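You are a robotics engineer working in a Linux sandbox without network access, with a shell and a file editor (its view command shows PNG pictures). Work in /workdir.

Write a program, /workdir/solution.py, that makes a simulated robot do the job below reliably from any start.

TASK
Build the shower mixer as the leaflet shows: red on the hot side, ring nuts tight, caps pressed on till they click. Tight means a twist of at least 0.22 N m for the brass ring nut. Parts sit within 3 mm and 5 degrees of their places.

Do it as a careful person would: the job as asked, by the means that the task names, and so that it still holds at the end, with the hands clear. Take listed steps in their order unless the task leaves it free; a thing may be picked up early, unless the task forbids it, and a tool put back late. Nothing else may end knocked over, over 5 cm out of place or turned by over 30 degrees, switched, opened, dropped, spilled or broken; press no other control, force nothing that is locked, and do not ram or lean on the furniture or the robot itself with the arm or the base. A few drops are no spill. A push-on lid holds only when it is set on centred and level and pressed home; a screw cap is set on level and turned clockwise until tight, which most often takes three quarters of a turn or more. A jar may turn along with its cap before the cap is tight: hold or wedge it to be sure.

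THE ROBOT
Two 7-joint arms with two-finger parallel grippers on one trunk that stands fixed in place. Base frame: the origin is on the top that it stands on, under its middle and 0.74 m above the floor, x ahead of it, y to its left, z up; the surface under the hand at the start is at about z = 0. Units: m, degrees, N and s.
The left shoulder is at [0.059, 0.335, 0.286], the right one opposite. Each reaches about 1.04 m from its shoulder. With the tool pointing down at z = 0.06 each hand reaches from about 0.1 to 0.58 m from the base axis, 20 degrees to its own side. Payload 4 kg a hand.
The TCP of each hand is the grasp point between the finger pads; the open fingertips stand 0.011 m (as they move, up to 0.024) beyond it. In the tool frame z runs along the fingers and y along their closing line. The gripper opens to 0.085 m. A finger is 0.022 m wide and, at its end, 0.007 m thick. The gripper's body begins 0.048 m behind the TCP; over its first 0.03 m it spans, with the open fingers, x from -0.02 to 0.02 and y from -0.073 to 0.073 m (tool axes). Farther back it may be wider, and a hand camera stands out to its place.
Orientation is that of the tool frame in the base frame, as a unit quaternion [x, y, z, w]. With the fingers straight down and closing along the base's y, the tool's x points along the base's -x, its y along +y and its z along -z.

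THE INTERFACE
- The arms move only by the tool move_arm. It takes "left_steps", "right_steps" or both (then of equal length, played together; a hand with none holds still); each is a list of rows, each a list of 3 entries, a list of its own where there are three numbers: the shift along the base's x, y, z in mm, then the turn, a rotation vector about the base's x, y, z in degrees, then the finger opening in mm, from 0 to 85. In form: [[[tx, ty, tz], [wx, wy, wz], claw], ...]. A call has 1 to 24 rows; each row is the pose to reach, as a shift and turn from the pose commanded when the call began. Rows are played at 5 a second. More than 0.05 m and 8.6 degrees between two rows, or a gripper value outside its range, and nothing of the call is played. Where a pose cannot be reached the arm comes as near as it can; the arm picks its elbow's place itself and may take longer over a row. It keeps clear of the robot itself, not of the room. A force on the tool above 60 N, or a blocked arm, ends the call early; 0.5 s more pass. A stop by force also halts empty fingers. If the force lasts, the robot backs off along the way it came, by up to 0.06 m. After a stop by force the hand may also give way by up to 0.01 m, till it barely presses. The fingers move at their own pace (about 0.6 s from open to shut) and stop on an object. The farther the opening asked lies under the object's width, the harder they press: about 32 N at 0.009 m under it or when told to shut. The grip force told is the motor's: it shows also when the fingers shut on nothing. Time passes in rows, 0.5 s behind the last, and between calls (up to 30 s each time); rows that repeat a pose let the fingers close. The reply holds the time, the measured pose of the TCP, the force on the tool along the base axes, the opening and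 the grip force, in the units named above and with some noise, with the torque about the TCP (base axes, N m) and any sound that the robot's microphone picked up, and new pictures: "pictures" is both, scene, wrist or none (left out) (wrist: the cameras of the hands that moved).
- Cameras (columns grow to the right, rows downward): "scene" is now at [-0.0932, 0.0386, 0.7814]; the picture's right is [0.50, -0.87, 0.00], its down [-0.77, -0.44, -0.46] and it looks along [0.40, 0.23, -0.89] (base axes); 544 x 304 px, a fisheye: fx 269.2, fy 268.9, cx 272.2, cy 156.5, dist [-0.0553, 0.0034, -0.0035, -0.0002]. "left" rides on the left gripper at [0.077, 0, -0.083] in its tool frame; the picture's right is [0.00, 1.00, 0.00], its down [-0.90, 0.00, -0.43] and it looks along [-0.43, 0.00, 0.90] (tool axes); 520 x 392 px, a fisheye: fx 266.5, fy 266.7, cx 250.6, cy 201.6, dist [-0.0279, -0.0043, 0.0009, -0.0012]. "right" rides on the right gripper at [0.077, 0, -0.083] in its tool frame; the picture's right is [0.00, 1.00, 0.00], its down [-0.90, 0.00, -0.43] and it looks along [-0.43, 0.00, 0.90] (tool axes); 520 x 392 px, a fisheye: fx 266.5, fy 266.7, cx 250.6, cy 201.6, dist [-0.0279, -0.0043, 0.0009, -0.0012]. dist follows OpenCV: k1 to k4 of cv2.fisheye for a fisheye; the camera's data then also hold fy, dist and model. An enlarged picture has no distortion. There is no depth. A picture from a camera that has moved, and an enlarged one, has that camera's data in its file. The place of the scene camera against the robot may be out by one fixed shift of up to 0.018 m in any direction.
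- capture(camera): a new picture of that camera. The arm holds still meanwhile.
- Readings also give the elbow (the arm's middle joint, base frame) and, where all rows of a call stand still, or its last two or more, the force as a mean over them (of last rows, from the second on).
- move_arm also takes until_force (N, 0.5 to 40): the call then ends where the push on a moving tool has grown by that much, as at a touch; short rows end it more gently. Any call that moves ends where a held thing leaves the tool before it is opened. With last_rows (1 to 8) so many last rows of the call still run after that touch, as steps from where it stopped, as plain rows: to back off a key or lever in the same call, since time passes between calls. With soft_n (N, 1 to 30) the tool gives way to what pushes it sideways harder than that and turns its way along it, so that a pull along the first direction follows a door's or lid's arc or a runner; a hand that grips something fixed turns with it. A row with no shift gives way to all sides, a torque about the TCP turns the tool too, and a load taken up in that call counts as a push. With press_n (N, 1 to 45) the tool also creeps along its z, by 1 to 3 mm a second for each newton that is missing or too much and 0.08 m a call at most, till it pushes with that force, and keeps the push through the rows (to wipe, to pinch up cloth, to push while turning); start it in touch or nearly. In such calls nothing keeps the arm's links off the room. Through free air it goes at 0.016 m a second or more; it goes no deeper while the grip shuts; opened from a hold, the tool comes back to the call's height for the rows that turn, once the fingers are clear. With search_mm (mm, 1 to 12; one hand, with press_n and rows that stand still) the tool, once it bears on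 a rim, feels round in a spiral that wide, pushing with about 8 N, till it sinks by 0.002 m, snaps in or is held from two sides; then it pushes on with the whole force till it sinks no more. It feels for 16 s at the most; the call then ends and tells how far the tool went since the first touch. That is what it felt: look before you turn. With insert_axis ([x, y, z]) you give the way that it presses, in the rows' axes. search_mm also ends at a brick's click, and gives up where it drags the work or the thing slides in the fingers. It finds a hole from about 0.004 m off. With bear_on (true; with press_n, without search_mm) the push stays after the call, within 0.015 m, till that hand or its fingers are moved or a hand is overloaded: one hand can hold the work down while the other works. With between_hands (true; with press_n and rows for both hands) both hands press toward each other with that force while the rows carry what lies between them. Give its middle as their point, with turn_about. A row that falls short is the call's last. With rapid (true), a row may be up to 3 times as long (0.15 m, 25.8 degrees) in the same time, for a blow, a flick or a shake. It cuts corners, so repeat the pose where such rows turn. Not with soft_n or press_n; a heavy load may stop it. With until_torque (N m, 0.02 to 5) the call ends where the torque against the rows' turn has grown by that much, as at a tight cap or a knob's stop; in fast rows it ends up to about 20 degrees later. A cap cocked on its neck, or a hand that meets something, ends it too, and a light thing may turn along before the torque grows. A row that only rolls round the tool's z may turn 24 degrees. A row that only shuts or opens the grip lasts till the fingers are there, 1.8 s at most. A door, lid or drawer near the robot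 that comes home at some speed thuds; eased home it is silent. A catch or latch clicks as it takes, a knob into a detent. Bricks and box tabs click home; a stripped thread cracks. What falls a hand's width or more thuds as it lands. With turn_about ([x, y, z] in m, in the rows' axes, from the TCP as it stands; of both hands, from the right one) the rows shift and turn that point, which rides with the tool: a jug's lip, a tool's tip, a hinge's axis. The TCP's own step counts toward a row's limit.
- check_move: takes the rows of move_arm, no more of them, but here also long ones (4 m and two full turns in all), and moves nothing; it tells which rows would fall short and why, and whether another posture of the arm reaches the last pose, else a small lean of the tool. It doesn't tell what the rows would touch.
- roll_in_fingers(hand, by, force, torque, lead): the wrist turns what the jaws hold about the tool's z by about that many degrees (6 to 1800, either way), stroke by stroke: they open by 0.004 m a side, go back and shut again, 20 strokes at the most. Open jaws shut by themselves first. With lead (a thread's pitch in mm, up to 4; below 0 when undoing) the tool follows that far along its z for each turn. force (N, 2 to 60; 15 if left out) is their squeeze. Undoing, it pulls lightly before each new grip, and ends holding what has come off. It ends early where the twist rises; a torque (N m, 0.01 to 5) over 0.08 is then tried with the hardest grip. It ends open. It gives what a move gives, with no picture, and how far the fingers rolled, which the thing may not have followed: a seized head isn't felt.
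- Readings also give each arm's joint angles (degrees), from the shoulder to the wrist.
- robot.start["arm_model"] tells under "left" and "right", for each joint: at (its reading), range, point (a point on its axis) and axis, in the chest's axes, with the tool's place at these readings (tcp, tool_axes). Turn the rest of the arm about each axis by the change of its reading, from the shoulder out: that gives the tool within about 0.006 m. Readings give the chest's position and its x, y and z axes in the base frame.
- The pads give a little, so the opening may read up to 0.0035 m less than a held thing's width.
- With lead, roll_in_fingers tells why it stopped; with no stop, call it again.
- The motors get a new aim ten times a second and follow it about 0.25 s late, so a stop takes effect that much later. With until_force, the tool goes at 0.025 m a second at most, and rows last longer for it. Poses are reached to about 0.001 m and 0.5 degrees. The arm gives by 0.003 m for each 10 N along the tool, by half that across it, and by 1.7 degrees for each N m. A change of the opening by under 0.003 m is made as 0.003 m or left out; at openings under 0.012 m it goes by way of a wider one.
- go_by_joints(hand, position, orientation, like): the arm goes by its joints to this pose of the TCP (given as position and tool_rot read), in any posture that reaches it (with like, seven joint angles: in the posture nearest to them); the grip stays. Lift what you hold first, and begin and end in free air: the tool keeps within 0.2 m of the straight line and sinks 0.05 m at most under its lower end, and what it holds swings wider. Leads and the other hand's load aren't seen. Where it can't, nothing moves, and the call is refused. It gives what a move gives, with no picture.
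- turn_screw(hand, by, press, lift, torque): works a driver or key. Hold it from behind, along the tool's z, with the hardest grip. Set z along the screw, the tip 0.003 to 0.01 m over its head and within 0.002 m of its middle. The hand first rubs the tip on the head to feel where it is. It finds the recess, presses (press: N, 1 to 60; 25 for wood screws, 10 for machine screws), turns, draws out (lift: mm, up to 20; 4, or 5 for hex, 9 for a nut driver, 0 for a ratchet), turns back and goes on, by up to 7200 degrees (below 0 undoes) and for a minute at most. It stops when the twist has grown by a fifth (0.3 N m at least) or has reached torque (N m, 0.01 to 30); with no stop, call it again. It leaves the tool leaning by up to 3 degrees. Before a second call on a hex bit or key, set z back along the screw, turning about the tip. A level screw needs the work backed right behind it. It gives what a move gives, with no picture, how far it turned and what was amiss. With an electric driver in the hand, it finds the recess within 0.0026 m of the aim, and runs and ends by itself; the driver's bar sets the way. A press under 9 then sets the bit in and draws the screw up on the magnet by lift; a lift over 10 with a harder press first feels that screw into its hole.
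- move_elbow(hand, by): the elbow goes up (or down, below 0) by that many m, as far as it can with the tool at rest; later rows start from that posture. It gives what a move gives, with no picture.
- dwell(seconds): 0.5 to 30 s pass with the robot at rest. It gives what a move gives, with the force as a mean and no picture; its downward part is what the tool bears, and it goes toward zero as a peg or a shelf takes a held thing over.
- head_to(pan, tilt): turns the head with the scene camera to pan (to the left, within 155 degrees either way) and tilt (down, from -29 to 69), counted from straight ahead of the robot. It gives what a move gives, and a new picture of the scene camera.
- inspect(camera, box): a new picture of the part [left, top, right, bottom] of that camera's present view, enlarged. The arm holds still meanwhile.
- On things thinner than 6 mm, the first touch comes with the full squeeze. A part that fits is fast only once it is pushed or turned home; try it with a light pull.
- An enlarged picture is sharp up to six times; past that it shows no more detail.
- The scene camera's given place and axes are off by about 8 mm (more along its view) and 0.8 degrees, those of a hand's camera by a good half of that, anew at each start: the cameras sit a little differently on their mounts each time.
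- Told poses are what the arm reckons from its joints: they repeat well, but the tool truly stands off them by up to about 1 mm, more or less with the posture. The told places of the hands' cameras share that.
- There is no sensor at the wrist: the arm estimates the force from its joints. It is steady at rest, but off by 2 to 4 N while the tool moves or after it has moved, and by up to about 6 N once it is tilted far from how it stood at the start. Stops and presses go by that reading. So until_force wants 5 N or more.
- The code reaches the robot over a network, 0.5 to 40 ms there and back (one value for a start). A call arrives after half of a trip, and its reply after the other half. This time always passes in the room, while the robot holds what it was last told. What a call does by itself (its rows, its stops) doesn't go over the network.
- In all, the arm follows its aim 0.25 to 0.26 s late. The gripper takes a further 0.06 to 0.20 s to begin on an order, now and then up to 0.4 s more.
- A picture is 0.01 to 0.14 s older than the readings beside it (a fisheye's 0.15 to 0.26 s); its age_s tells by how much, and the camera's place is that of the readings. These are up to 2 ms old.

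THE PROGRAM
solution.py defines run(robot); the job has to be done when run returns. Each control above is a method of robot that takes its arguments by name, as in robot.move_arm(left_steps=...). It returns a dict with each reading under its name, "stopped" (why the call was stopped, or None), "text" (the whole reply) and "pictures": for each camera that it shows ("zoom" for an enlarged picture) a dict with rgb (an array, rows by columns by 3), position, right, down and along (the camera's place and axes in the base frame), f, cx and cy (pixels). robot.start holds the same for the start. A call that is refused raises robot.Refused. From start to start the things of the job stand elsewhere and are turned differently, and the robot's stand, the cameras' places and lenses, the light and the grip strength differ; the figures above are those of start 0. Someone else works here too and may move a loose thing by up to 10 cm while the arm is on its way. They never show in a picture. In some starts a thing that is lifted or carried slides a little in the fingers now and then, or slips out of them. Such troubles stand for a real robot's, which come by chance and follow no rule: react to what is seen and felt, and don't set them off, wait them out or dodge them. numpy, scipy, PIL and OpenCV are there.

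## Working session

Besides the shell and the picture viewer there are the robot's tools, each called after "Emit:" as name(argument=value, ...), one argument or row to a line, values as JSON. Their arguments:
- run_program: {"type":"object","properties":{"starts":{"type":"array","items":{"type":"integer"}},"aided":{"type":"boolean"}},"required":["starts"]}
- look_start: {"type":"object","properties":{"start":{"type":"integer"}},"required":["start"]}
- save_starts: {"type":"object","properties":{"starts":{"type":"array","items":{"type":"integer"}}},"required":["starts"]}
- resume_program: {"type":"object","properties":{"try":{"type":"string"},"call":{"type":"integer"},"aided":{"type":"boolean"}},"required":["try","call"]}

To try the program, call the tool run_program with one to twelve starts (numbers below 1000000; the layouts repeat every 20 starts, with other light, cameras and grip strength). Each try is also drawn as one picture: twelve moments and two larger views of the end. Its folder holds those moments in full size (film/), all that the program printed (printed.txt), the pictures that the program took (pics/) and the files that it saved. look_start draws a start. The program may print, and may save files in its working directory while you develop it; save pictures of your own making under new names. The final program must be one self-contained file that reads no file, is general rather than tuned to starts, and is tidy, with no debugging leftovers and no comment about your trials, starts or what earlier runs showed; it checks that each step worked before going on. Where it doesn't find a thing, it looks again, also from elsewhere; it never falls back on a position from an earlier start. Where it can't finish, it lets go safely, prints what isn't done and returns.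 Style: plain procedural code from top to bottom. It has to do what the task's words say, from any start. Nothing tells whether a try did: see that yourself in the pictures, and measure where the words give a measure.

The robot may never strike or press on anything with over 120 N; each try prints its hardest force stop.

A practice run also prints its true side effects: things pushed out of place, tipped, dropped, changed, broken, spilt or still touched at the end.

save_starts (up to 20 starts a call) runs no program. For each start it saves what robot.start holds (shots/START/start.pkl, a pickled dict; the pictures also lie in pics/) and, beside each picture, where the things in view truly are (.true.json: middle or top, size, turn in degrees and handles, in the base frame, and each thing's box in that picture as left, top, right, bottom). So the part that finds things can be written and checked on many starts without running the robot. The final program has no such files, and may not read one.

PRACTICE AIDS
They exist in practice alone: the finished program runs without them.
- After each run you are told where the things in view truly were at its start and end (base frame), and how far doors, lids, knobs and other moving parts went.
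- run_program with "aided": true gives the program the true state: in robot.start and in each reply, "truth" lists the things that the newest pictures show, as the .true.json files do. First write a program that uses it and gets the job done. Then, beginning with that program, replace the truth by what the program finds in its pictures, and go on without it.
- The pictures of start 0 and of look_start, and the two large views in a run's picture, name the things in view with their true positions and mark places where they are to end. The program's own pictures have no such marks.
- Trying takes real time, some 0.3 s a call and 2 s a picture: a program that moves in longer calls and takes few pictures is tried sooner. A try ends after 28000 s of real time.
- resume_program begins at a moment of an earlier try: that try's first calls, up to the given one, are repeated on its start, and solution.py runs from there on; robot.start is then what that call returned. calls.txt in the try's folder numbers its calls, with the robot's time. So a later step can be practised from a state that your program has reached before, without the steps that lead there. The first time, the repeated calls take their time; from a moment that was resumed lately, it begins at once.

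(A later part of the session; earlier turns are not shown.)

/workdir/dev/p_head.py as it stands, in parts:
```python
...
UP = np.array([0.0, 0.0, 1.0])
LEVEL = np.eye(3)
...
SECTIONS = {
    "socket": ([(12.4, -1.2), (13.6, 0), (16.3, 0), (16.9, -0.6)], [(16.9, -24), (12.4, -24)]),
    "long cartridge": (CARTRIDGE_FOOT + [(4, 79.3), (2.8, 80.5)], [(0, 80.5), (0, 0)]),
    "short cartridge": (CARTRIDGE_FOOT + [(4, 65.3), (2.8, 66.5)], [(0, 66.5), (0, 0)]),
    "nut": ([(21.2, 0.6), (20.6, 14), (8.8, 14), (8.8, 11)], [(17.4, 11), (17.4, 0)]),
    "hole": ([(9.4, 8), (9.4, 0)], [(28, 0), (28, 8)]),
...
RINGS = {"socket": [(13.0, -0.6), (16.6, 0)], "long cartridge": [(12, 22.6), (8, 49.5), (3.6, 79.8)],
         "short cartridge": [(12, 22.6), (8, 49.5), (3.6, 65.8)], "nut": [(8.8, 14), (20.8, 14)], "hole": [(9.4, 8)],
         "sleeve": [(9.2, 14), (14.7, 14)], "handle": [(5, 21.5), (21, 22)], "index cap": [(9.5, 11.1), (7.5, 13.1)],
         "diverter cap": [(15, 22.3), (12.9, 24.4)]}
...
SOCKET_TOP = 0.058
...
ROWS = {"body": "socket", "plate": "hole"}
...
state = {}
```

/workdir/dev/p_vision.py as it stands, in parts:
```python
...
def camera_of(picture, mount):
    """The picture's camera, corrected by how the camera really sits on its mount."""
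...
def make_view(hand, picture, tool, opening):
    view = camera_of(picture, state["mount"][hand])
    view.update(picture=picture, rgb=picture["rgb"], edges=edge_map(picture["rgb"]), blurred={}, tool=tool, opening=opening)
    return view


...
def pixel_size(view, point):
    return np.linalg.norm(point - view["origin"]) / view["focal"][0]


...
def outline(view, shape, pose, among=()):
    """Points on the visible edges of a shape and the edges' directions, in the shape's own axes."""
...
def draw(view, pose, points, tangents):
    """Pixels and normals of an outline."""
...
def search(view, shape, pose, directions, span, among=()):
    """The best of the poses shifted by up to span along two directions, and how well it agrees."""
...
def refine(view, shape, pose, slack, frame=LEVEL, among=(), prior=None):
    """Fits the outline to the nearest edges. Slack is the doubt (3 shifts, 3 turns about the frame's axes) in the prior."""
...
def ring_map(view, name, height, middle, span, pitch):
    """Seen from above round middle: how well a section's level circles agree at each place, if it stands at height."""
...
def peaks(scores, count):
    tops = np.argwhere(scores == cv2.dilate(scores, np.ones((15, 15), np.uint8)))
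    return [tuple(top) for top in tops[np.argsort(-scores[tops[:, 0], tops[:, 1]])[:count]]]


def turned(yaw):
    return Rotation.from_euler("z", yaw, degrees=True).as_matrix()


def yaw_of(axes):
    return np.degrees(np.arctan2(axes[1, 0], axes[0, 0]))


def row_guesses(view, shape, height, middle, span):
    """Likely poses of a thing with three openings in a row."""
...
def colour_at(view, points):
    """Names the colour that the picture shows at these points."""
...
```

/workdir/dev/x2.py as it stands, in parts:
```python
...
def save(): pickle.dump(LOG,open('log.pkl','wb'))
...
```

```bash
cd /workdir; cat > dev/load.py <<'EOF'
import pickle,sys,time,glob,json
import numpy as np, cv2
from PIL import Image, ImageDraw
np.set_printoptions(precision=2,suppress=True,linewidth=170)
def src(*names): return ''.join(open(f'/workdir/dev/p_{n}.py').read() for n in names)
def montage(ims,cols,size,out='/workdir/v/a.png',tags=None):
    rows=(len(ims)+cols-1)//cols; m=Image.new('RGB',(cols*size,rows*size))
    for k,a in enumerate(ims):
        im=Image.fromarray(a); s=size/max(im.size); im=im.resize((int(im.width*s),int(im.height*s)),Image.LANCZOS)
        if tags: ImageDraw.Draw(im).text((3,3),str(tags[k]),fill=(255,0,255))
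        m.paste(im,((k%cols)*size,(k//cols)*size))
    m.save(out)
def dots(img,px,col=(0,255,0)):
    for u in px: cv2.circle(img,(int(round(u[0]*16)),int(round(u[1]*16))),12,col,-1,cv2.LINE_AA,4)
    return img
EOF
cat > dev/t1.py <<'EOF'
import sys; sys.path.insert(0,'dev')
from load import *
exec(src('head','motion','vision'))
ims=[];tags=[]
def mv(l): return make_view(l['hand'],l['pic'],l['tool'],l['opening'])
for s in (0,11,13,14):
    L=pickle.load(open(f'runs/007_start{s}/log.pkl','rb')); T=L[-1]
    state['mount']={'left':np.zeros(6)}
    t0=time.time(); v=mv(L[0])
    res=[]
    for g in row_guesses(v,'body',SOCKET_TOP,L[0]['P'],0.22):
        p,sc=refine(v,'body',g,(0.003,0.003,0.008,0,0,2)); res.append((sc,p)); print(s,(p[0]-T['B'])*1000,round(yaw_of(p[1]),2),round(sc,2))
    body=max(res,key=lambda r:r[0])[1]; print(time.time()-t0)
    obs=[]
    for l in L:
        if l['tag']!='cal': continue
        v=mv(l); ray=(body[0]-v['origin']); ray/=np.linalg.norm(ray); best=None
        for d in (-0.008,0,0.008):
            p,sc=search(v,'body',(body[0]+ray*d,body[1]),LEVEL[:2],0.016)
            p,sc=refine(v,'body',p,(0.005,0.005,0.008,1,1,2))
            if best is None or sc>best[1]: best=(p,sc)
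        p,sc=best; obs.append((l['pic'],(p[0]-v['origin'])@v['axes'],p[1][:,0]@v['axes']))
        print('  ',(p[0]-T['B'])*1000,round(yaw_of(p[1]),2),round(sc,2))
        if s==11: ims.append(dots(v['rgb'].copy(),draw(v,p,*outline(v,'body',p))[0])); tags.append('cal')
    def errs(x):
        out=[]
        for pic,at,along in obs:
            c=camera_of(pic,x[:6])
            out+=list((c['origin']+c['axes']@at-np.r_[x[6:8],SOCKET_TOP])/0.00025)+list((c['axes']@along-[np.cos(x[8]),np.sin(x[8]),0])/0.0012)
        return np.array(out)
    r=least_squares(errs,np.r_[np.zeros(6),body[0][:2],np.radians(yaw_of(body[1]))],x_scale=0.001); x=r.x
    print('  mount',x[:3]*1000,np.degrees(x[3:6]),'body',(x[6:8]-T['B'][:2])*1000,np.degrees(x[8]).round(2)); print(r.fun.reshape(-1,6), time.time()-t0)
    state['mount']['left']=x[:6]; np.save(f'dev/mount{s}.npy',x)
    if s in(11,13):
        for l in L:
            if l['tag'] in('survey','over'): ims.append(l['pic']['rgb']); tags.append(l['tag'])
montage(ims[:12],4,390,tags=tags)
EOF
python3 dev/t1.py
```

```text
0 [5.77 5.43 3.64] 90.3 0.74
0 [ 5.41 80.56  3.14] 90.09 0.53
0 [  -7.67 -199.81   -5.42] 87.48 0.29
0.1766648292541504
   [-3.72  3.75  4.87] 90.16 0.76
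   [0.74 6.21 3.42] 90.22 0.76
   [5.68 0.98 3.37] 90.23 0.75
   [ 2.83 -4.69  4.04] 90.13 0.76
   [-2.85 -4.06  4.78] 90.23 0.73
  mount [1.57 2.66 5.6 ] [-0.07  0.33  0.14] body [-0.66  0.28] 90.19
[[ 1.3  -0.3   0.09  1.32  0.   -0.01]
 [-1.74  0.75 -1.7  -0.72 -0.    0.27]
 [ 1.04  0.07  0.78 -1.47 -0.01  0.15]
 [-0.66 -0.76  0.71  0.59  0.    0.04]
 [ 0.07  0.23 -0.14  0.28  0.    0.2 ]] 0.987109899520874
11 [2.22 3.49 1.  ] 89.9 0.81
11 [ 2.37 78.49  0.98] 89.86 0.54
11 [  1.88 -71.58   0.72] 89.82 0.51
0.15036940574645996
   [-2.49  0.6   1.57] 89.76 0.81
   [0.89 2.48 0.31] 89.75 0.8
   [3.69 1.72 1.1 ] 89.8 0.77
   [ 3.57 -2.13  1.14] 89.83 0.79
   [ 0.87 -3.47  1.56] 89.85 0.76
  mount [3.24 0.39 1.44] [-0.05 -0.08  0.16] body [ 0.84 -0.42] 89.62
[[-1.28 -0.29  1.16  0.53 -0.    0.26]
 [ 1.15 -1.29 -3.14  0.68 -0.01 -0.94]
 [ 0.25  1.25  0.68  0.05 -0.    0.56]
 [-0.25 -0.27  0.22 -0.41  0.    0.39]
 [ 0.12  0.6   1.05 -0.85  0.   -1.11]] 0.9773941040039062
13 [  1.13   0.19 -11.95] 89.52 0.82
13 [  1.65 -73.43  -7.05] 89.71 0.58
13 [ 2.47 74.95 -7.62] 89.87 0.53
0.15671539306640625
   [  1.8    3.32 -11.45] 89.51 0.81
   [  1.7   -0.27 -12.45] 89.64 0.83
   [ -0.38  -1.72 -11.83] 89.46 0.77
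   [ -1.42  -2.16 -12.06] 89.59 0.81
   [ -3.82  -0.33 -11.21] 89.67 0.78
  mount [ -2.03   6.17 -10.22] [-0.12  0.17  0.3 ] body [ 0.11 -0.55] 89.36
[[ 0.43 -0.12 -0.23  1.45 -0.02  0.79]
 [-1.56  1.45 -1.77 -1.14  0.01 -1.06]
 [ 1.32 -1.41  1.02  0.84 -0.01  0.6 ]
 [-1.39  0.01 -0.2  -0.4   0.    0.03]
 [ 1.2   0.08  0.65 -0.76  0.01 -0.22]] 0.943228006362915
14 [-2.14  2.6  -1.53] 89.87 0.82
14 [ -2.21 -72.3   -1.12] 89.9 0.58
14 [-1.82 77.44 -1.24] 89.78 0.55
0.16341304779052734
   [-1.45 -2.74 -1.64] 89.76 0.82
   [-2.96  0.49 -0.32] 89.91 0.82
   [-1.87  2.62 -0.12] 89.74 0.78
   [ 1.54  3.1  -0.38] 89.84 0.79
   [ 2.9   0.31 -1.08] 89.89 0.78
  mount [ 0.3  -2.57 -1.77] [-0.03  0.15  0.21] body [-0.04  0.33] 89.69
[[-0.93 -1.46 -1.98  1.43 -0.01  1.22]
 [ 0.99  1.3   0.81 -1.37  0.01 -1.18]
 [ 0.44 -0.84 -0.17  0.65 -0.    0.86]
 [-0.45  0.39  0.69 -0.3   0.    0.66]
 [-0.05  0.61  0.12 -0.4   0.   -0.44]] 0.9830484390258789
```

View /workdir/v/a.png

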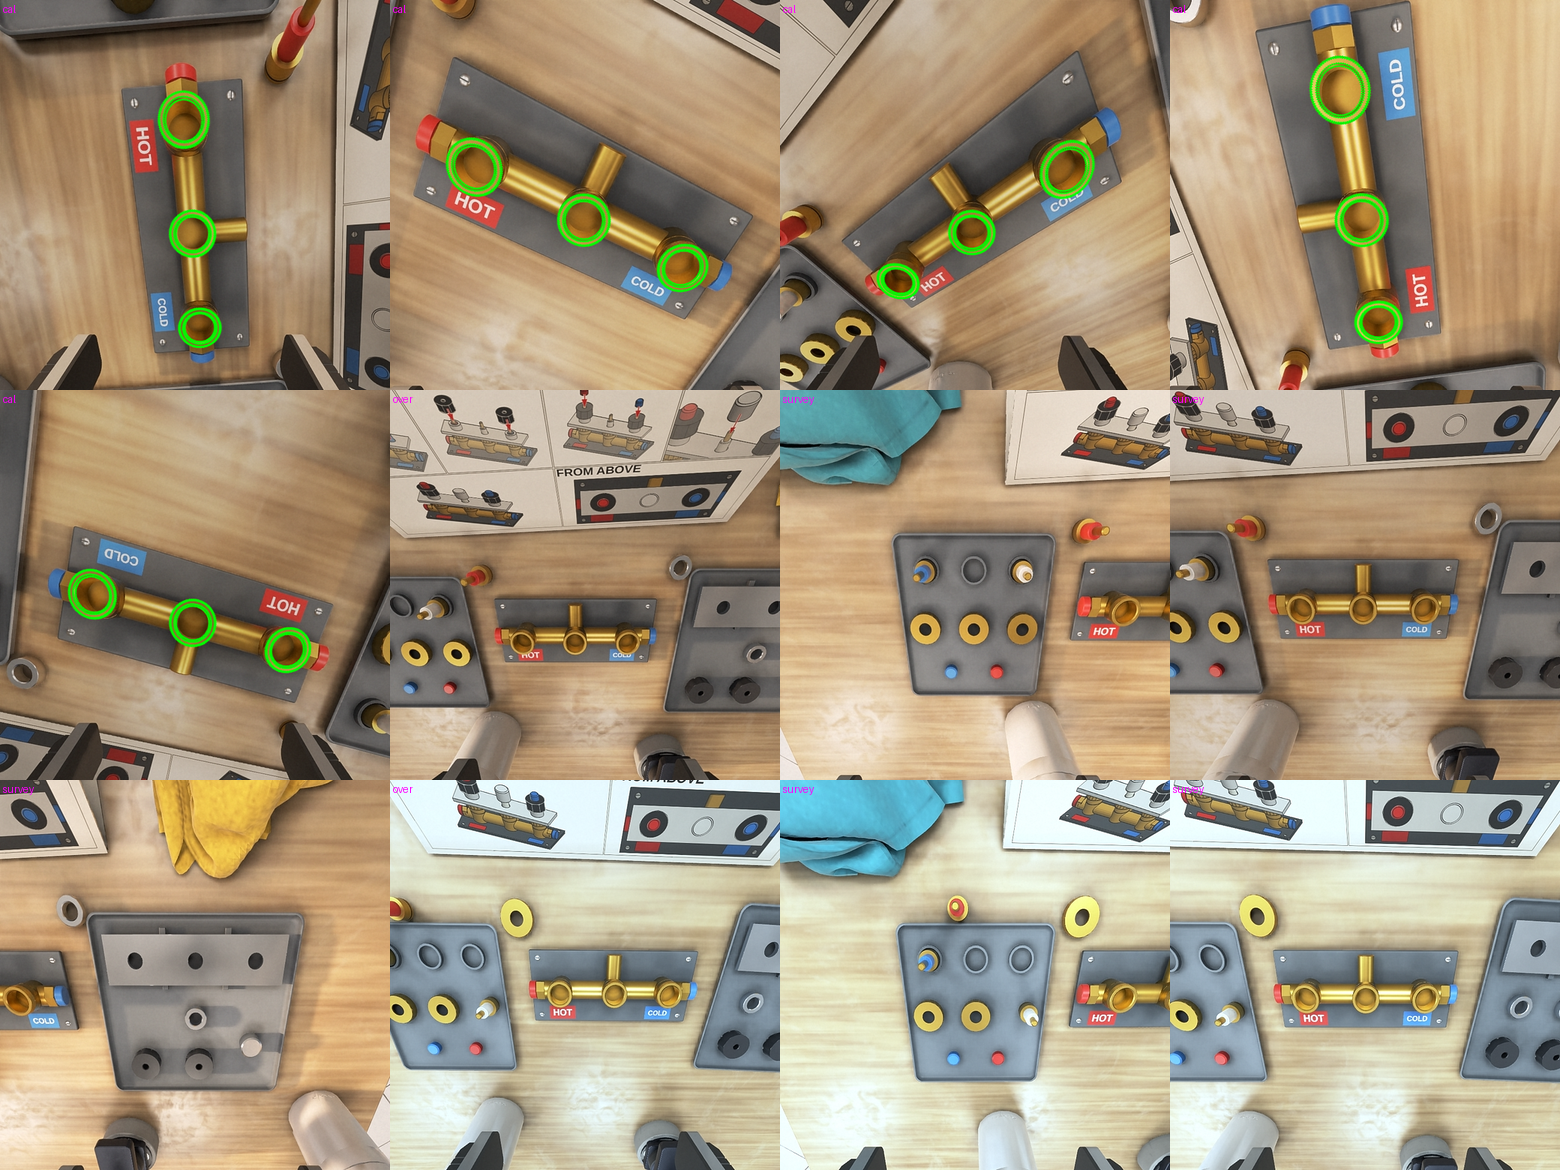

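```bash
cd /workdir; cat >> dev/p_vision.py <<'EOF'


def colour_of(view, shape, pose):
    """The colour of a cartridge's collar or of another part's top."""
    position, axes = pose
    if "cartridge" in shape:
        toward = (view["origin"] - position) @ axes * [1, 1, 0]
        toward /= np.linalg.norm(toward) + 1e-9
        spots = [0.008 * toward + height * UP for height in (0.03, 0.036, 0.042, 0.047)] + [0.006 * toward + 0.0505 * UP]
    else:
        top = max(height for _, height in SECTIONS[shape][0])
        radius = max(radius for radius, height in SECTIONS[shape][0] if height == top) - 2.5
        spots = [np.array([radius * np.cos(angle), radius * np.sin(angle), top]) / 1000 for angle in range(6)]
    return colour_at(view, position + np.array(spots) @ axes.T)


def spot_parts(view, middle, span):
    """Everything round middle that looks like a loose part, as (score, shape, colour, pose)."""
    found = []
    pitch = max(0.8 * pixel_size(view, middle), span / 330)
    for shape in RINGS:
        if shape in ROWS.values():
            continue
        rings, east, north = ring_map(view, shape, 0.003, middle, span, pitch)
        for top in peaks(rings, 7):
            guess = (np.array([east[top], north[top], 0.003]), LEVEL)
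            if rings[top] > 0.15:
                pose, score = refine(view, shape, guess, (0.003, 0.003, 0.0015, 0, 0, 0))
                found.append((score + 0.5 * rings[top], shape, colour_of(view, shape, pose), pose))
    for guess in row_guesses(view, "plate", 0.011, middle, span):
        pose, score = refine(view, "plate", guess, (0.003, 0.003, 0.003, 0, 0, 2))
        found.append((1.5 * score, "plate", "plain", pose))
    return found


def spot_tray(view, shape, middle, yaw):
    """The best fit of a tray's rim near middle."""
    fits = [search(view, shape, (np.r_[middle[:2], 0.011], turned(yaw + turn)), LEVEL[:2], 0.09) for turn in range(-20, 21, 2)]
    return refine(view, shape, max(fits, key=lambda fit: fit[1])[0], (0.003, 0.003, 0, 0, 0, 2))
EOF
cat > dev/t2.py <<'EOF'
import sys; sys.path.insert(0,'dev')
from load import *
exec(src('head','motion','vision'))
ims=[];tags=[]
def mv(l): return make_view(l['hand'],l['pic'],l['tool'],l['opening'])
for s in (0,11,13,14):
    L=pickle.load(open(f'runs/007_start{s}/log.pkl','rb')); T=L[-1]
    state['mount']={'left':np.load(f'dev/mount{s}.npy')[:6]}
    S=[l for l in L if l['tag']=='survey']
    for l,tray in ((S[0],'small tray'),(S[2],'large tray')):
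        t0=time.time(); v=mv(l); F=spot_parts(v,l['P'],0.2); F.sort(key=lambda f:-f[0]); t1=time.time()-t0
        out=[]
        for sc,shape,col,pose in F:
            t=min(T['truth'],key=lambda t:np.linalg.norm(np.array(t['centre'][:2])-pose[0][:2])); e=np.linalg.norm(np.array(t['centre'][:2])-pose[0][:2])*1000
            if sc>0.45: out.append(f"{sc:.2f} {col} {shape}"+(f"={t['name'].split()[0][:3]}.{t['name'].split()[-1][:4]} e{e:.1f} z{pose[0][2]*1000:.1f}" if e<6 else ' FALSE'))
        p,sc=spot_tray(v,tray,l['P'],90)
        print(s,round(t1,1),' | '.join(out)); print('   tray',p[0],p[0][:2].round(3).tolist(),round(yaw_of(p[1]),1),round(sc,2),round(time.time()-t0,1))
EOF
python3 dev/t2.py
```

```text
0 1.4 1.32 brass nut=bra.nut e2.0 z3.0 | 1.32 brass nut=bra.nut e1.2 z2.8 | 1.30 brass nut=bra.nut e1.5 z3.1 | 1.24 plain diverter cap FALSE | 1.03 plain short cartridge=whi.cart e1.0 z3.0 | 0.98 red long cartridge=red.cart e1.4 z3.1 | 0.95 plain sleeve FALSE | 0.95 blue index cap=blu.cap e2.4 z3.0 | 0.91 red short cartridge=red.cart e1.3 z3.1 | 0.90 blue long cartridge=blu.cart e0.9 z3.2 | 0.90 plain long cartridge=whi.cart e1.2 z3.0 | 0.90 red index cap=red.cap e1.6 z3.1 | 0.86 plain index cap=bra.nut e1.8 z2.9 | 0.85 brass diverter cap=red.cart e1.2 z2.8 | 0.83 plain index cap=bra.nut e1.6 z3.0 | 0.83 brass handle=bra.nut e2.4 z2.7 | 0.82 plain index cap=bra.nut e2.5 z2.9 | 0.82 plain index cap=whi.cart e3.0 z3.2 | 0.80 red index cap FALSE | 0.79 plain diverter cap=blu.cart e3.5 z3.1 | 0.77 brass handle=bra.nut e0.9 z2.4 | 0.77 brass handle=bra.nut e0.8 z2.4 | 0.76 brass sleeve=whi.cart e2.9 z3.1 | 0.72 brass diverter cap FALSE | 0.71 brass short cartridge=blu.cart e2.7 z3.0 | 0.71 red sleeve=red.cart e2.0 z3.0 | 0.70 brass sleeve=blu.cart e5.3 z2.9 | 0.64 plain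 short cartridge FALSE | 0.63 plain long cartridge FALSE | 0.60 plain handle FALSE | 0.59 brass short cartridge FALSE | 0.59 brass diverter cap=whi.cart e2.9 z2.9 | 0.58 brass short cartridge FALSE | 0.58 brass short cartridge FALSE | 0.56 plain sleeve=blu.cap e1.9 z3.0 | 0.55 brass long cartridge FALSE | 0.54 plain nut=red.cart e2.9 z3.0 | 0.54 brass diverter cap FALSE | 0.53 brass long cartridge FALSE | 0.53 plain nut FALSE | 0.52 plain nut FALSE | 0.47 blue sleeve FALSE | 0.47 brass long cartridge FALSE | 0.46 plain sleeve=red.cap e0.5 z3.0
   tray [0.28 0.48 0.01] [0.281, 0.48] 90.0 0.68 1.7
0 1.3 1.31 plain plate=chr.plat e1.4 z11.9 | 1.23 plain sleeve=chr.slee e1.8 z3.0 | 1.20 plain sleeve=chr.slee e1.8 z2.9 | 1.08 plain handle=bla.hand e1.9 z3.1 | 1.01 plain handle=bla.hand e1.7 z3.2 | 1.00 plain index cap=chr.plat e1.7 z2.8 | 0.98 plain diverter cap=chr.slee e1.7 z2.9 | 0.98 plain index cap FALSE | 0.94 plain diverter cap=tri.tray e1.9 z2.8 | 0.93 plain diverter cap=chr.cap e1.6 z2.9 | 0.91 plain index cap FALSE | 0.90 plain index cap=chr.slee e2.2 z2.8 | 0.87 plain index cap=chr.slee e2.2 z2.8 | 0.81 plain nut=chr.slee e2.1 z2.8 | 0.81 plain plate FALSE | 0.78 plain nut=chr.slee e1.9 z2.8 | 0.76 plain plate FALSE | 0.71 brass index cap FALSE | 0.68 plain sleeve=chr.cap e2.2 z2.9 | 0.65 plain sleeve=chr.plat e1.5 z3.0 | 0.64 plain short cartridge FALSE | 0.64 plain short cartridge FALSE | 0.63 plain nut=chr.plat e1.4 z3.2 | 0.60 plain long cartridge=chr.plat e2.6 z3.1 | 0.60 plain short cartridge=chr.plat e2.7 z3.1 | 0.59 plain long cartridge FALSE | 0.55 plain nut=bla.hand e4.2 z3.1 | 0.53 plain nut=bla.hand e2.9 z3.1 | 0.52 plain long cartridge FALSE | 0.51 plain nut=chr.cap e4.6 z3.0 | 0.50 plain sleeve FALSE | 0.50 plain handle=tri.tray e4.6 z3.1 | 0.47 plain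 short cartridge FALSE | 0.47 plain sleeve FALSE | 0.47 blue index cap FALSE | 0.46 brass handle FALSE | 0.46 plain diverter cap FALSE
   tray [ 0.29 -0.07  0.01] [0.287, -0.07] 87.2 0.68 1.7
11 1.2 1.36 plain diverter cap FALSE | 1.36 brass nut=bra.nut e0.7 z3.0 | 1.36 brass nut=bra.nut e1.8 z3.0 | 1.31 brass nut=bra.nut e0.8 z2.8 | 1.13 plain sleeve FALSE | 1.08 plain short cartridge=whi.cart e0.5 z3.2 | 1.06 red long cartridge=red.cart e0.2 z3.1 | 1.06 blue index cap=blu.cap e1.4 z2.9 | 1.02 blue long cartridge=blu.cart e1.5 z3.0 | 1.02 red index cap=red.cap e1.2 z3.0 | 0.97 brass diverter cap=whi.cart e0.9 z2.8 | 0.96 plain long cartridge=whi.cart e0.7 z3.0 | 0.90 plain index cap FALSE | 0.89 plain index cap=bra.nut e0.6 z2.8 | 0.87 red short cartridge=red.cart e0.3 z3.0 | 0.87 plain index cap=bra.nut e2.1 z2.9 | 0.86 plain nut FALSE | 0.86 plain index cap=bra.nut e0.7 z2.8 | 0.85 plain index cap FALSE | 0.83 blue short cartridge=blu.cart e1.5 z3.0 | 0.82 plain sleeve=whi.cart e4.8 z3.1 | 0.77 brass handle=bra.nut e1.9 z2.6 | 0.77 brass handle=bra.nut e2.3 z2.6 | 0.76 plain long cartridge FALSE | 0.76 plain diverter cap=blu.cart e4.2 z2.9 | 0.75 brass diverter cap FALSE | 0.74 plain short cartridge FALSE | 0.72 brass handle=bra.nut e1.9 z2.6 | 0.70 plain nut=whi.cart e3.4 z3.0 | 0.70 plain sleeve=blu.cap e1.8 z2.9 | 0.68 plain sleeve=blu.cart e4.2 z3.0 | 0.62 plain sleeve=red.cap e2.0 z3.0 | 0.62 brass short cartridge FALSE | 0.61 brass short cartridge FALSE | 0.61 brass short cartridge FALSE | 0.59 brass sleeve=red.cart e2.1 z3.0 | 0.58 brass long cartridge FALSE | 0.57 brass long cartridge FALSE | 0.56 plain handle FALSE | 0.56 plain nut=blu.cart e3.1 z3.0 | 0.56 brass diverter cap=red.cart e3.4 z2.9 | 0.53 blue sleeve FALSE | 0.51 plain diverter cap FALSE | 0.51 plain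 plate=bra.nut e1.1 z11.4 | 0.49 plain diverter cap FALSE | 0.49 plain nut=red.cap e2.0 z3.2 | 0.49 brass long cartridge FALSE | 0.46 plain handle=blu.cart e3.4 z3.0
   tray [0.23 0.43 0.01] [0.233, 0.429] 89.6 0.66 1.6
11 1.2 1.25 plain plate=chr.plat e1.3 z12.2 | 1.24 plain sleeve=chr.slee e0.8 z2.9 | 1.22 plain sleeve=chr.slee e2.6 z2.7 | 1.16 plain handle=bla.hand e1.2 z3.0 | 1.13 plain handle=bla.hand e0.6 z3.1 | 0.97 plain index cap=chr.plat e0.6 z2.9 | 0.97 plain index cap FALSE | 0.97 plain index cap=chr.slee e0.1 z2.9 | 0.96 plain diverter cap=chr.slee e3.0 z2.9 | 0.90 plain diverter cap=chr.cap e0.4 z2.9 | 0.89 plain index cap FALSE | 0.83 plain diverter cap=chr.slee e5.8 z3.0 | 0.83 plain index cap=chr.slee e2.1 z3.0 | 0.80 plain plate FALSE | 0.79 plain plate FALSE | 0.75 brass index cap FALSE | 0.75 plain nut=chr.slee e0.8 z3.0 | 0.67 plain sleeve=chr.cap e3.1 z2.8 | 0.66 plain nut=chr.plat e0.8 z3.2 | 0.66 plain short cartridge FALSE | 0.64 plain nut=bla.hand e1.4 z2.9 | 0.63 plain sleeve=chr.plat e0.8 z3.1 | 0.62 plain nut=bla.hand e2.5 z3.1 | 0.57 plain long cartridge=chr.plat e4.2 z3.1 | 0.56 plain short cartridge=chr.plat e4.4 z3.1 | 0.55 plain long cartridge FALSE | 0.54 brass nut=chr.slee e2.4 z3.1 | 0.50 plain sleeve FALSE | 0.49 plain index cap FALSE | 0.49 plain diverter cap FALSE | 0.48 plain handle FALSE | 0.48 plain sleeve FALSE | 0.47 plain handle FALSE | 0.46 plain handle FALSE | 0.46 blue diverter cap FALSE
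   tray [ 0.23 -0.12  0.01] [0.231, -0.121] 89.6 0.72 1.6
13 1.1 1.39 plain diverter cap FALSE | 1.37 plain diverter cap FALSE | 1.35 brass nut=bra.nut e1.4 z3.0 | 1.33 brass nut=bra.nut e0.2 z2.9 | 1.27 brass nut=bra.nut e1.8 z2.5 | 1.26 plain sleeve FALSE | 1.25 plain sleeve FALSE | 1.17 red long cartridge=red.cart e1.5 z2.8 | 1.17 red short cartridge=red.cart e1.5 z2.9 | 1.11 red index cap=red.cap e1.3 z3.0 | 1.05 blue index cap=blu.cap e1.6 z2.9 | 1.01 red index cap=red.cart e2.5 z3.1 | 1.00 blue long cartridge=blu.cart e1.6 z3.1 | 0.96 plain nut FALSE | 0.95 plain index cap FALSE | 0.92 plain short cartridge=whi.cart e0.6 z3.1 | 0.91 plain index cap=bra.nut e1.3 z2.8 | 0.89 plain nut FALSE | 0.88 plain long cartridge FALSE | 0.87 blue short cartridge=blu.cart e0.7 z3.0 | 0.85 brass diverter cap=blu.cart e1.9 z3.0 | 0.84 plain index cap=bra.nut e1.5 z2.8 | 0.84 plain short cartridge FALSE | 0.82 brass sleeve=red.cart e1.7 z2.9 | 0.81 plain long cartridge=whi.cart e0.6 z3.1 | 0.80 plain short cartridge FALSE | 0.79 brass diverter cap FALSE | 0.78 brass handle FALSE | 0.77 plain long cartridge FALSE | 0.77 brass handle=bra.nut e2.1 z2.5 | 0.76 brass diverter cap=red.cart e4.2 z3.0 | 0.76 plain index cap=bra.nut e2.0 z2.9 | 0.73 brass handle=bra.nut e1.1 z2.7 | 0.73 plain sleeve=blu.cart e3.8 z3.1 | 0.73 blue sleeve=blu.cap e2.1 z3.0 | 0.62 plain nut=red.cart e1.8 z3.1 | 0.61 brass short cartridge FALSE | 0.60 plain sleeve=red.cap e1.5 z3.0 | 0.60 plain nut=blu.cart e1.7 z3.1 | 0.59 brass sleeve=whi.cart e5.8 z2.9 | 0.57 plain diverter cap FALSE | 0.56 brass short cartridge FALSE | 0.56 plain handle FALSE | 0.54 brass long cartridge FALSE | 0.52 brass diverter cap FALSE | 0.51 brass long cartridge FALSE | 0.51 plain handle FALSE | 0.49 plain plate=bra.nut e0.3 z10.0 | 0.49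 plain handle FALSE | 0.46 plain handle=blu.cart e2.4 z2.9
   tray [0.28 0.38 0.01] [0.279, 0.379] 88.3 0.59 1.4
13 1.2 1.31 plain plate=chr.plat e0.8 z11.4 | 1.24 plain sleeve=chr.slee e0.4 z2.8 | 1.21 plain sleeve=chr.slee e1.1 z2.9 | 1.19 plain handle=bla.hand e1.6 z3.1 | 1.03 plain diverter cap=chr.slee e2.1 z2.8 | 1.03 plain diverter cap=chr.cap e1.4 z2.8 | 1.02 plain index cap=chr.plat e0.9 z2.9 | 0.98 plain index cap FALSE | 0.98 plain diverter cap=chr.slee e3.0 z2.8 | 0.96 plain handle=bla.hand e0.9 z3.1 | 0.95 plain index cap FALSE | 0.92 plain index cap=chr.slee e1.0 z2.9 | 0.92 plain index cap=chr.slee e0.4 z2.9 | 0.81 plain plate FALSE | 0.81 plain nut=chr.slee e0.7 z2.9 | 0.77 plain plate FALSE | 0.76 brass index cap FALSE | 0.72 plain nut=chr.slee e1.5 z2.9 | 0.72 plain short cartridge FALSE | 0.70 plain sleeve=chr.cap e2.9 z2.9 | 0.66 plain short cartridge FALSE | 0.64 plain nut=bla.hand e2.8 z3.2 | 0.61 plain long cartridge FALSE | 0.61 plain nut=chr.plat e0.9 z3.3 | 0.60 plain sleeve=chr.plat e0.8 z3.1 | 0.59 plain long cartridge FALSE | 0.58 plain nut=bla.hand e1.7 z2.9 | 0.54 plain short cartridge=chr.plat e3.5 z3.1 | 0.54 plain long cartridge=chr.plat e3.3 z3.1 | 0.53 plain handle=chr.slee e5.8 z3.0 | 0.53 plain index cap FALSE | 0.53 plain nut=chr.cap e4.1 z2.9 | 0.51 plain handle FALSE | 0.51 plain sleeve FALSE | 0.50 plain handle FALSE | 0.50 plain handle FALSE | 0.48 plain diverter cap FALSE | 0.47 plain sleeve FALSE | 0.45 plain diverter cap FALSE | 0.45 plain short cartridge FALSE
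   tray [ 0.29 -0.17  0.01] [0.291, -0.17] 86.6 0.66 1.5
14 1.2 1.37 brass nut=bra.nut e0.8 z2.9 | 1.35 plain diverter cap FALSE | 1.33 plain diverter cap FALSE | 1.31 brass nut=bra.nut e1.2 z3.1 | 1.30 brass nut=bra.nut e1.5 z2.9 | 1.22 plain sleeve FALSE | 1.16 plain short cartridge=whi.cart e0.9 z2.9 | 1.09 plain sleeve FALSE | 1.09 red index cap=red.cap e1.3 z3.0 | 1.06 plain long cartridge=whi.cart e0.9 z2.9 | 1.03 blue index cap=blu.cap e1.7 z2.9 | 1.03 red long cartridge=red.cart e0.8 z2.9 | 1.03 blue long cartridge=blu.cart e1.4 z3.1 | 1.02 plain index cap=whi.cart e3.6 z3.1 | 0.93 red short cartridge=red.cart e1.0 z3.0 | 0.91 plain index cap=bra.nut e1.5 z2.8 | 0.88 brass sleeve=whi.cart e3.9 z3.0 | 0.87 plain long cartridge FALSE | 0.86 plain index cap=bra.nut e1.2 z2.8 | 0.85 blue short cartridge=blu.cart e1.4 z3.1 | 0.84 plain short cartridge FALSE | 0.83 plain diverter cap=blu.cart e3.8 z3.0 | 0.83 plain index cap FALSE | 0.83 plain nut FALSE | 0.80 brass diverter cap FALSE | 0.79 plain index cap=bra.nut e1.9 z2.8 | 0.77 brass handle=bra.nut e1.8 z2.6 | 0.73 brass handle=bra.nut e1.9 z2.5 | 0.73 plain sleeve=blu.cap e2.1 z3.0 | 0.72 plain long cartridge FALSE | 0.70 plain sleeve=red.cap e1.9 z3.0 | 0.70 plain short cartridge FALSE | 0.69 brass short cartridge FALSE | 0.69 brass handle=bra.nut e2.2 z2.5 | 0.65 plain sleeve=blu.cart e3.3 z2.9 | 0.64 plain nut FALSE | 0.57 plain nut=red.cap e1.9 z3.2 | 0.57 brass sleeve=red.cart e4.0 z3.1 | 0.56 plain nut=blu.cart e5.9 z3.0 | 0.55 plain diverter cap FALSE | 0.54 brass long cartridge FALSE | 0.53 plain handle FALSE | 0.52 brass short cartridge FALSE | 0.51 brass long cartridge FALSE | 0.50 brass diverter cap=red.cart e0.5 z2.8 | 0.48 blue diverter cap FALSE
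   tray [0.29 0.39 0.01] [0.287, 0.392] 93.4 0.63 1.5
14 1.2 1.32 plain plate=chr.plat e0.8 z11.8 | 1.24 plain sleeve=chr.slee e1.3 z2.9 | 1.24 plain handle=bla.hand e1.5 z3.0 | 1.24 plain sleeve=chr.slee e0.9 z2.8 | 1.10 plain handle=bla.hand e1.3 z3.1 | 1.01 plain index cap=chr.plat e0.5 z2.9 | 0.98 plain diverter cap=chr.cap e1.1 z2.8 | 0.98 plain index cap FALSE | 0.96 plain diverter cap=chr.slee e3.0 z2.8 | 0.95 plain diverter cap=chr.slee e2.5 z2.8 | 0.95 plain index cap FALSE | 0.94 plain index cap=chr.slee e1.4 z2.9 | 0.93 plain index cap=chr.slee e0.9 z2.9 | 0.82 plain plate FALSE | 0.79 plain plate FALSE | 0.78 plain nut=chr.slee e1.6 z2.9 | 0.75 plain nut=chr.slee e1.3 z2.9 | 0.74 brass index cap FALSE | 0.68 plain sleeve=chr.cap e2.5 z2.8 | 0.65 plain nut=chr.plat e0.6 z3.3 | 0.65 plain nut=bla.hand e2.1 z2.9 | 0.64 plain nut=bla.hand e2.9 z3.1 | 0.64 plain short cartridge FALSE | 0.62 plain sleeve=chr.plat e0.6 z3.1 | 0.62 plain short cartridge FALSE | 0.60 plain long cartridge FALSE | 0.59 plain long cartridge=chr.plat e4.2 z3.1 | 0.59 plain long cartridge FALSE | 0.57 plain short cartridge=chr.plat e4.4 z3.1 | 0.52 plain index cap FALSE | 0.51 plain handle FALSE | 0.51 plain sleeve FALSE | 0.48 plain sleeve FALSE | 0.47 plain handle FALSE | 0.47 plain handle FALSE | 0.46 plain diverter cap FALSE | 0.46 plain short cartridge FALSE
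   tray [ 0.28 -0.17  0.01] [0.28, -0.171] 89.7 0.7 1.5
```

```bash
cd /workdir && ls -la . dev && cat dev/p_head.py
```

```text
.:
total 60
drwxr-xr-x  8 agent agent  4096 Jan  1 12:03 .
drwxr-xr-x 22 root  root   4096 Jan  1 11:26 ..
drwxr-xr-x  2 agent agent  4096 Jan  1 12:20 dev
drwxr-xr-x  2 agent agent  4096 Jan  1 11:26 pics
drwxr-xr-x 11 agent agent  4096 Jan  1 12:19 runs
drwxr-xr-x 22 agent agent  4096 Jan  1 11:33 shots
-rw-r--r--  1 agent agent 24048 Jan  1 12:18 solution.py
drwxr-xr-x  3 agent agent  4096 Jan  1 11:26 start0
drwxr-xr-x  2 agent agent  4096 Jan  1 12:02 v

dev:
total 120
drwxr-xr-x 2 agent agent  4096 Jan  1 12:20 .
drwxr-xr-x 8 agent agent  4096 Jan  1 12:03 ..
-rw-r--r-- 1 agent agent   176 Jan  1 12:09 corr17.npy
-rw-r--r-- 1 agent agent  1525 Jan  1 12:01 e1.py
-rw-r--r-- 1 agent agent  1415 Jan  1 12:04 e2.py
-rw-r--r-- 1 agent agent  2057 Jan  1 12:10 e3.py
-rw-r--r-- 1 agent agent  1114 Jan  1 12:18 e4.py
-rw-r--r-- 1 agent agent   797 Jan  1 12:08 g1.py
-rw-r--r-- 1 agent agent  2099 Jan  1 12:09 g2.py
-rw-r--r-- 1 agent agent  2081 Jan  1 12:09 g3.py
-rw-r--r-- 1 agent agent  1120 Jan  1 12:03 kin.py
-rw-r--r-- 1 agent agent   558 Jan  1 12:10 lm.py
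-rw-r--r-- 1 agent agent   810 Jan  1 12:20 load.py
-rw-r--r-- 1 agent agent   477 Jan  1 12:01 mont.py
-rw-r--r-- 1 agent agent   200 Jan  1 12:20 mount0.npy
-rw-r--r-- 1 agent agent   200 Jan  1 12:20 mount11.npy
-rw-r--r-- 1 agent agent   200 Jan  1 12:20 mount13.npy
-rw-r--r-- 1 agent agent   200 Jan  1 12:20 mount14.npy
-rw-r--r-- 1 agent agent  2388 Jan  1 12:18 p_head.py
-rw-r--r-- 1 agent agent  4630 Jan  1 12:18 p_motion.py
-rw-r--r-- 1 agent agent 15849 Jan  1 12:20 p_vision.py
-rw-r--r-- 1 agent agent  2023 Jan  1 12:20 t1.py
-rw-r--r-- 1 agent agent  1121 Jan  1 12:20 t2.py
-rw-r--r-- 1 agent agent  2001 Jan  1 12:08 vis0.py
-rw-r--r-- 1 agent agent  2048 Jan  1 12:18 x2.py
-rw-r--r-- 1 agent agent  3030 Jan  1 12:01 xlib.py
"""Builds the shower mixer in the order of its leaflet, finding and checking every part with the hand cameras."""
import cv2
import numpy as np
from scipy.optimize import least_squares
from scipy.spatial.transform import Rotation

# ---------------------------------------------------------------- the robot (m, degrees)

UP = np.array([0.0, 0.0, 1.0])
LEVEL = np.eye(3)
SHOULDER = {"left": np.array([0.059, 0.335, 0.286]), "right": np.array([0.059, -0.335, 0.286])}
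WRIST = 0.3095
WRIST_RANGE = (0.253, 0.72)
CAMERA_AT = np.array([0.077, 0.0, -0.083])
CAMERA_SLANT = 25.5

# ---------------------------------------------------------------- the kit (sections in mm)

# Turned parts: the corners (radius, height) that show as edges, then those that close the section.
CARTRIDGE_FOOT = [(12, 0.6), (12, 5.4), (12, 7.4), (12, 22.6), (8, 22.6), (8, 49.5), (7, 50.5), (4, 50.5)]
SECTIONS = {
    "socket": ([(12.4, -1.2), (13.6, 0), (16.3, 0), (16.9, -0.6)], [(16.9, -24), (12.4, -24)]),
    "long cartridge": (CARTRIDGE_FOOT + [(4, 79.3), (2.8, 80.5)], [(0, 80.5), (0, 0)]),
    "short cartridge": (CARTRIDGE_FOOT + [(4, 65.3), (2.8, 66.5)], [(0, 66.5), (0, 0)]),
    "nut": ([(21.2, 0.6), (20.6, 14), (8.8, 14), (8.8, 11)], [(17.4, 11), (17.4, 0)]),
    "hole": ([(9.4, 8), (9.4, 0)], [(28, 0), (28, 8)]),
    "sleeve": ([(15, 0.6), (15, 13.8), (14.5, 14.4), (9.6, 14.4), (8.7, 13.3), (8.7, 1.1)], [(9.6, 0)]),
    "handle": ([(21, 0), (21, 22), (5.5, 22), (4.5, 21)], [(4.5, 0)]),
    "index cap": ([(9.5, 0.4), (9.5, 11.1), (7.5, 13.1)], [(0, 13.1), (0, 0)]),
    "diverter cap": ([(15, 0.6), (15, 22.3), (12.9, 24.4)], [(0, 24.4), (0, 0)]),
}
# The circles by which a part is spotted in an overview.
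RINGS = {"socket": [(13.0, -0.6), (16.6, 0)], "long cartridge": [(12, 22.6), (8, 49.5), (3.6, 79.8)],
         "short cartridge": [(12, 22.6), (8, 49.5), (3.6, 65.8)], "nut": [(8.8, 14), (20.8, 14)], "hole": [(9.4, 8)],
         "sleeve": [(9.2, 14), (14.7, 14)], "handle": [(5, 21.5), (21, 22)], "index cap": [(9.5, 11.1), (7.5, 13.1)],
         "diverter cap": [(15, 22.3), (12.9, 24.4)]}
SPACING = 0.075
SOCKET_TOP = 0.058
# Things with three openings in a row, and outlines that are rectangles: length, width, height.
ROWS = {"body": "socket", "plate": "hole"}
RECTANGLES = {"plate": (0.224, 0.056, 0.008), "small tray": (0.2, 0.22, 0.0), "large tray": (0.26, 0.24, 0.0)}

state = {}
```

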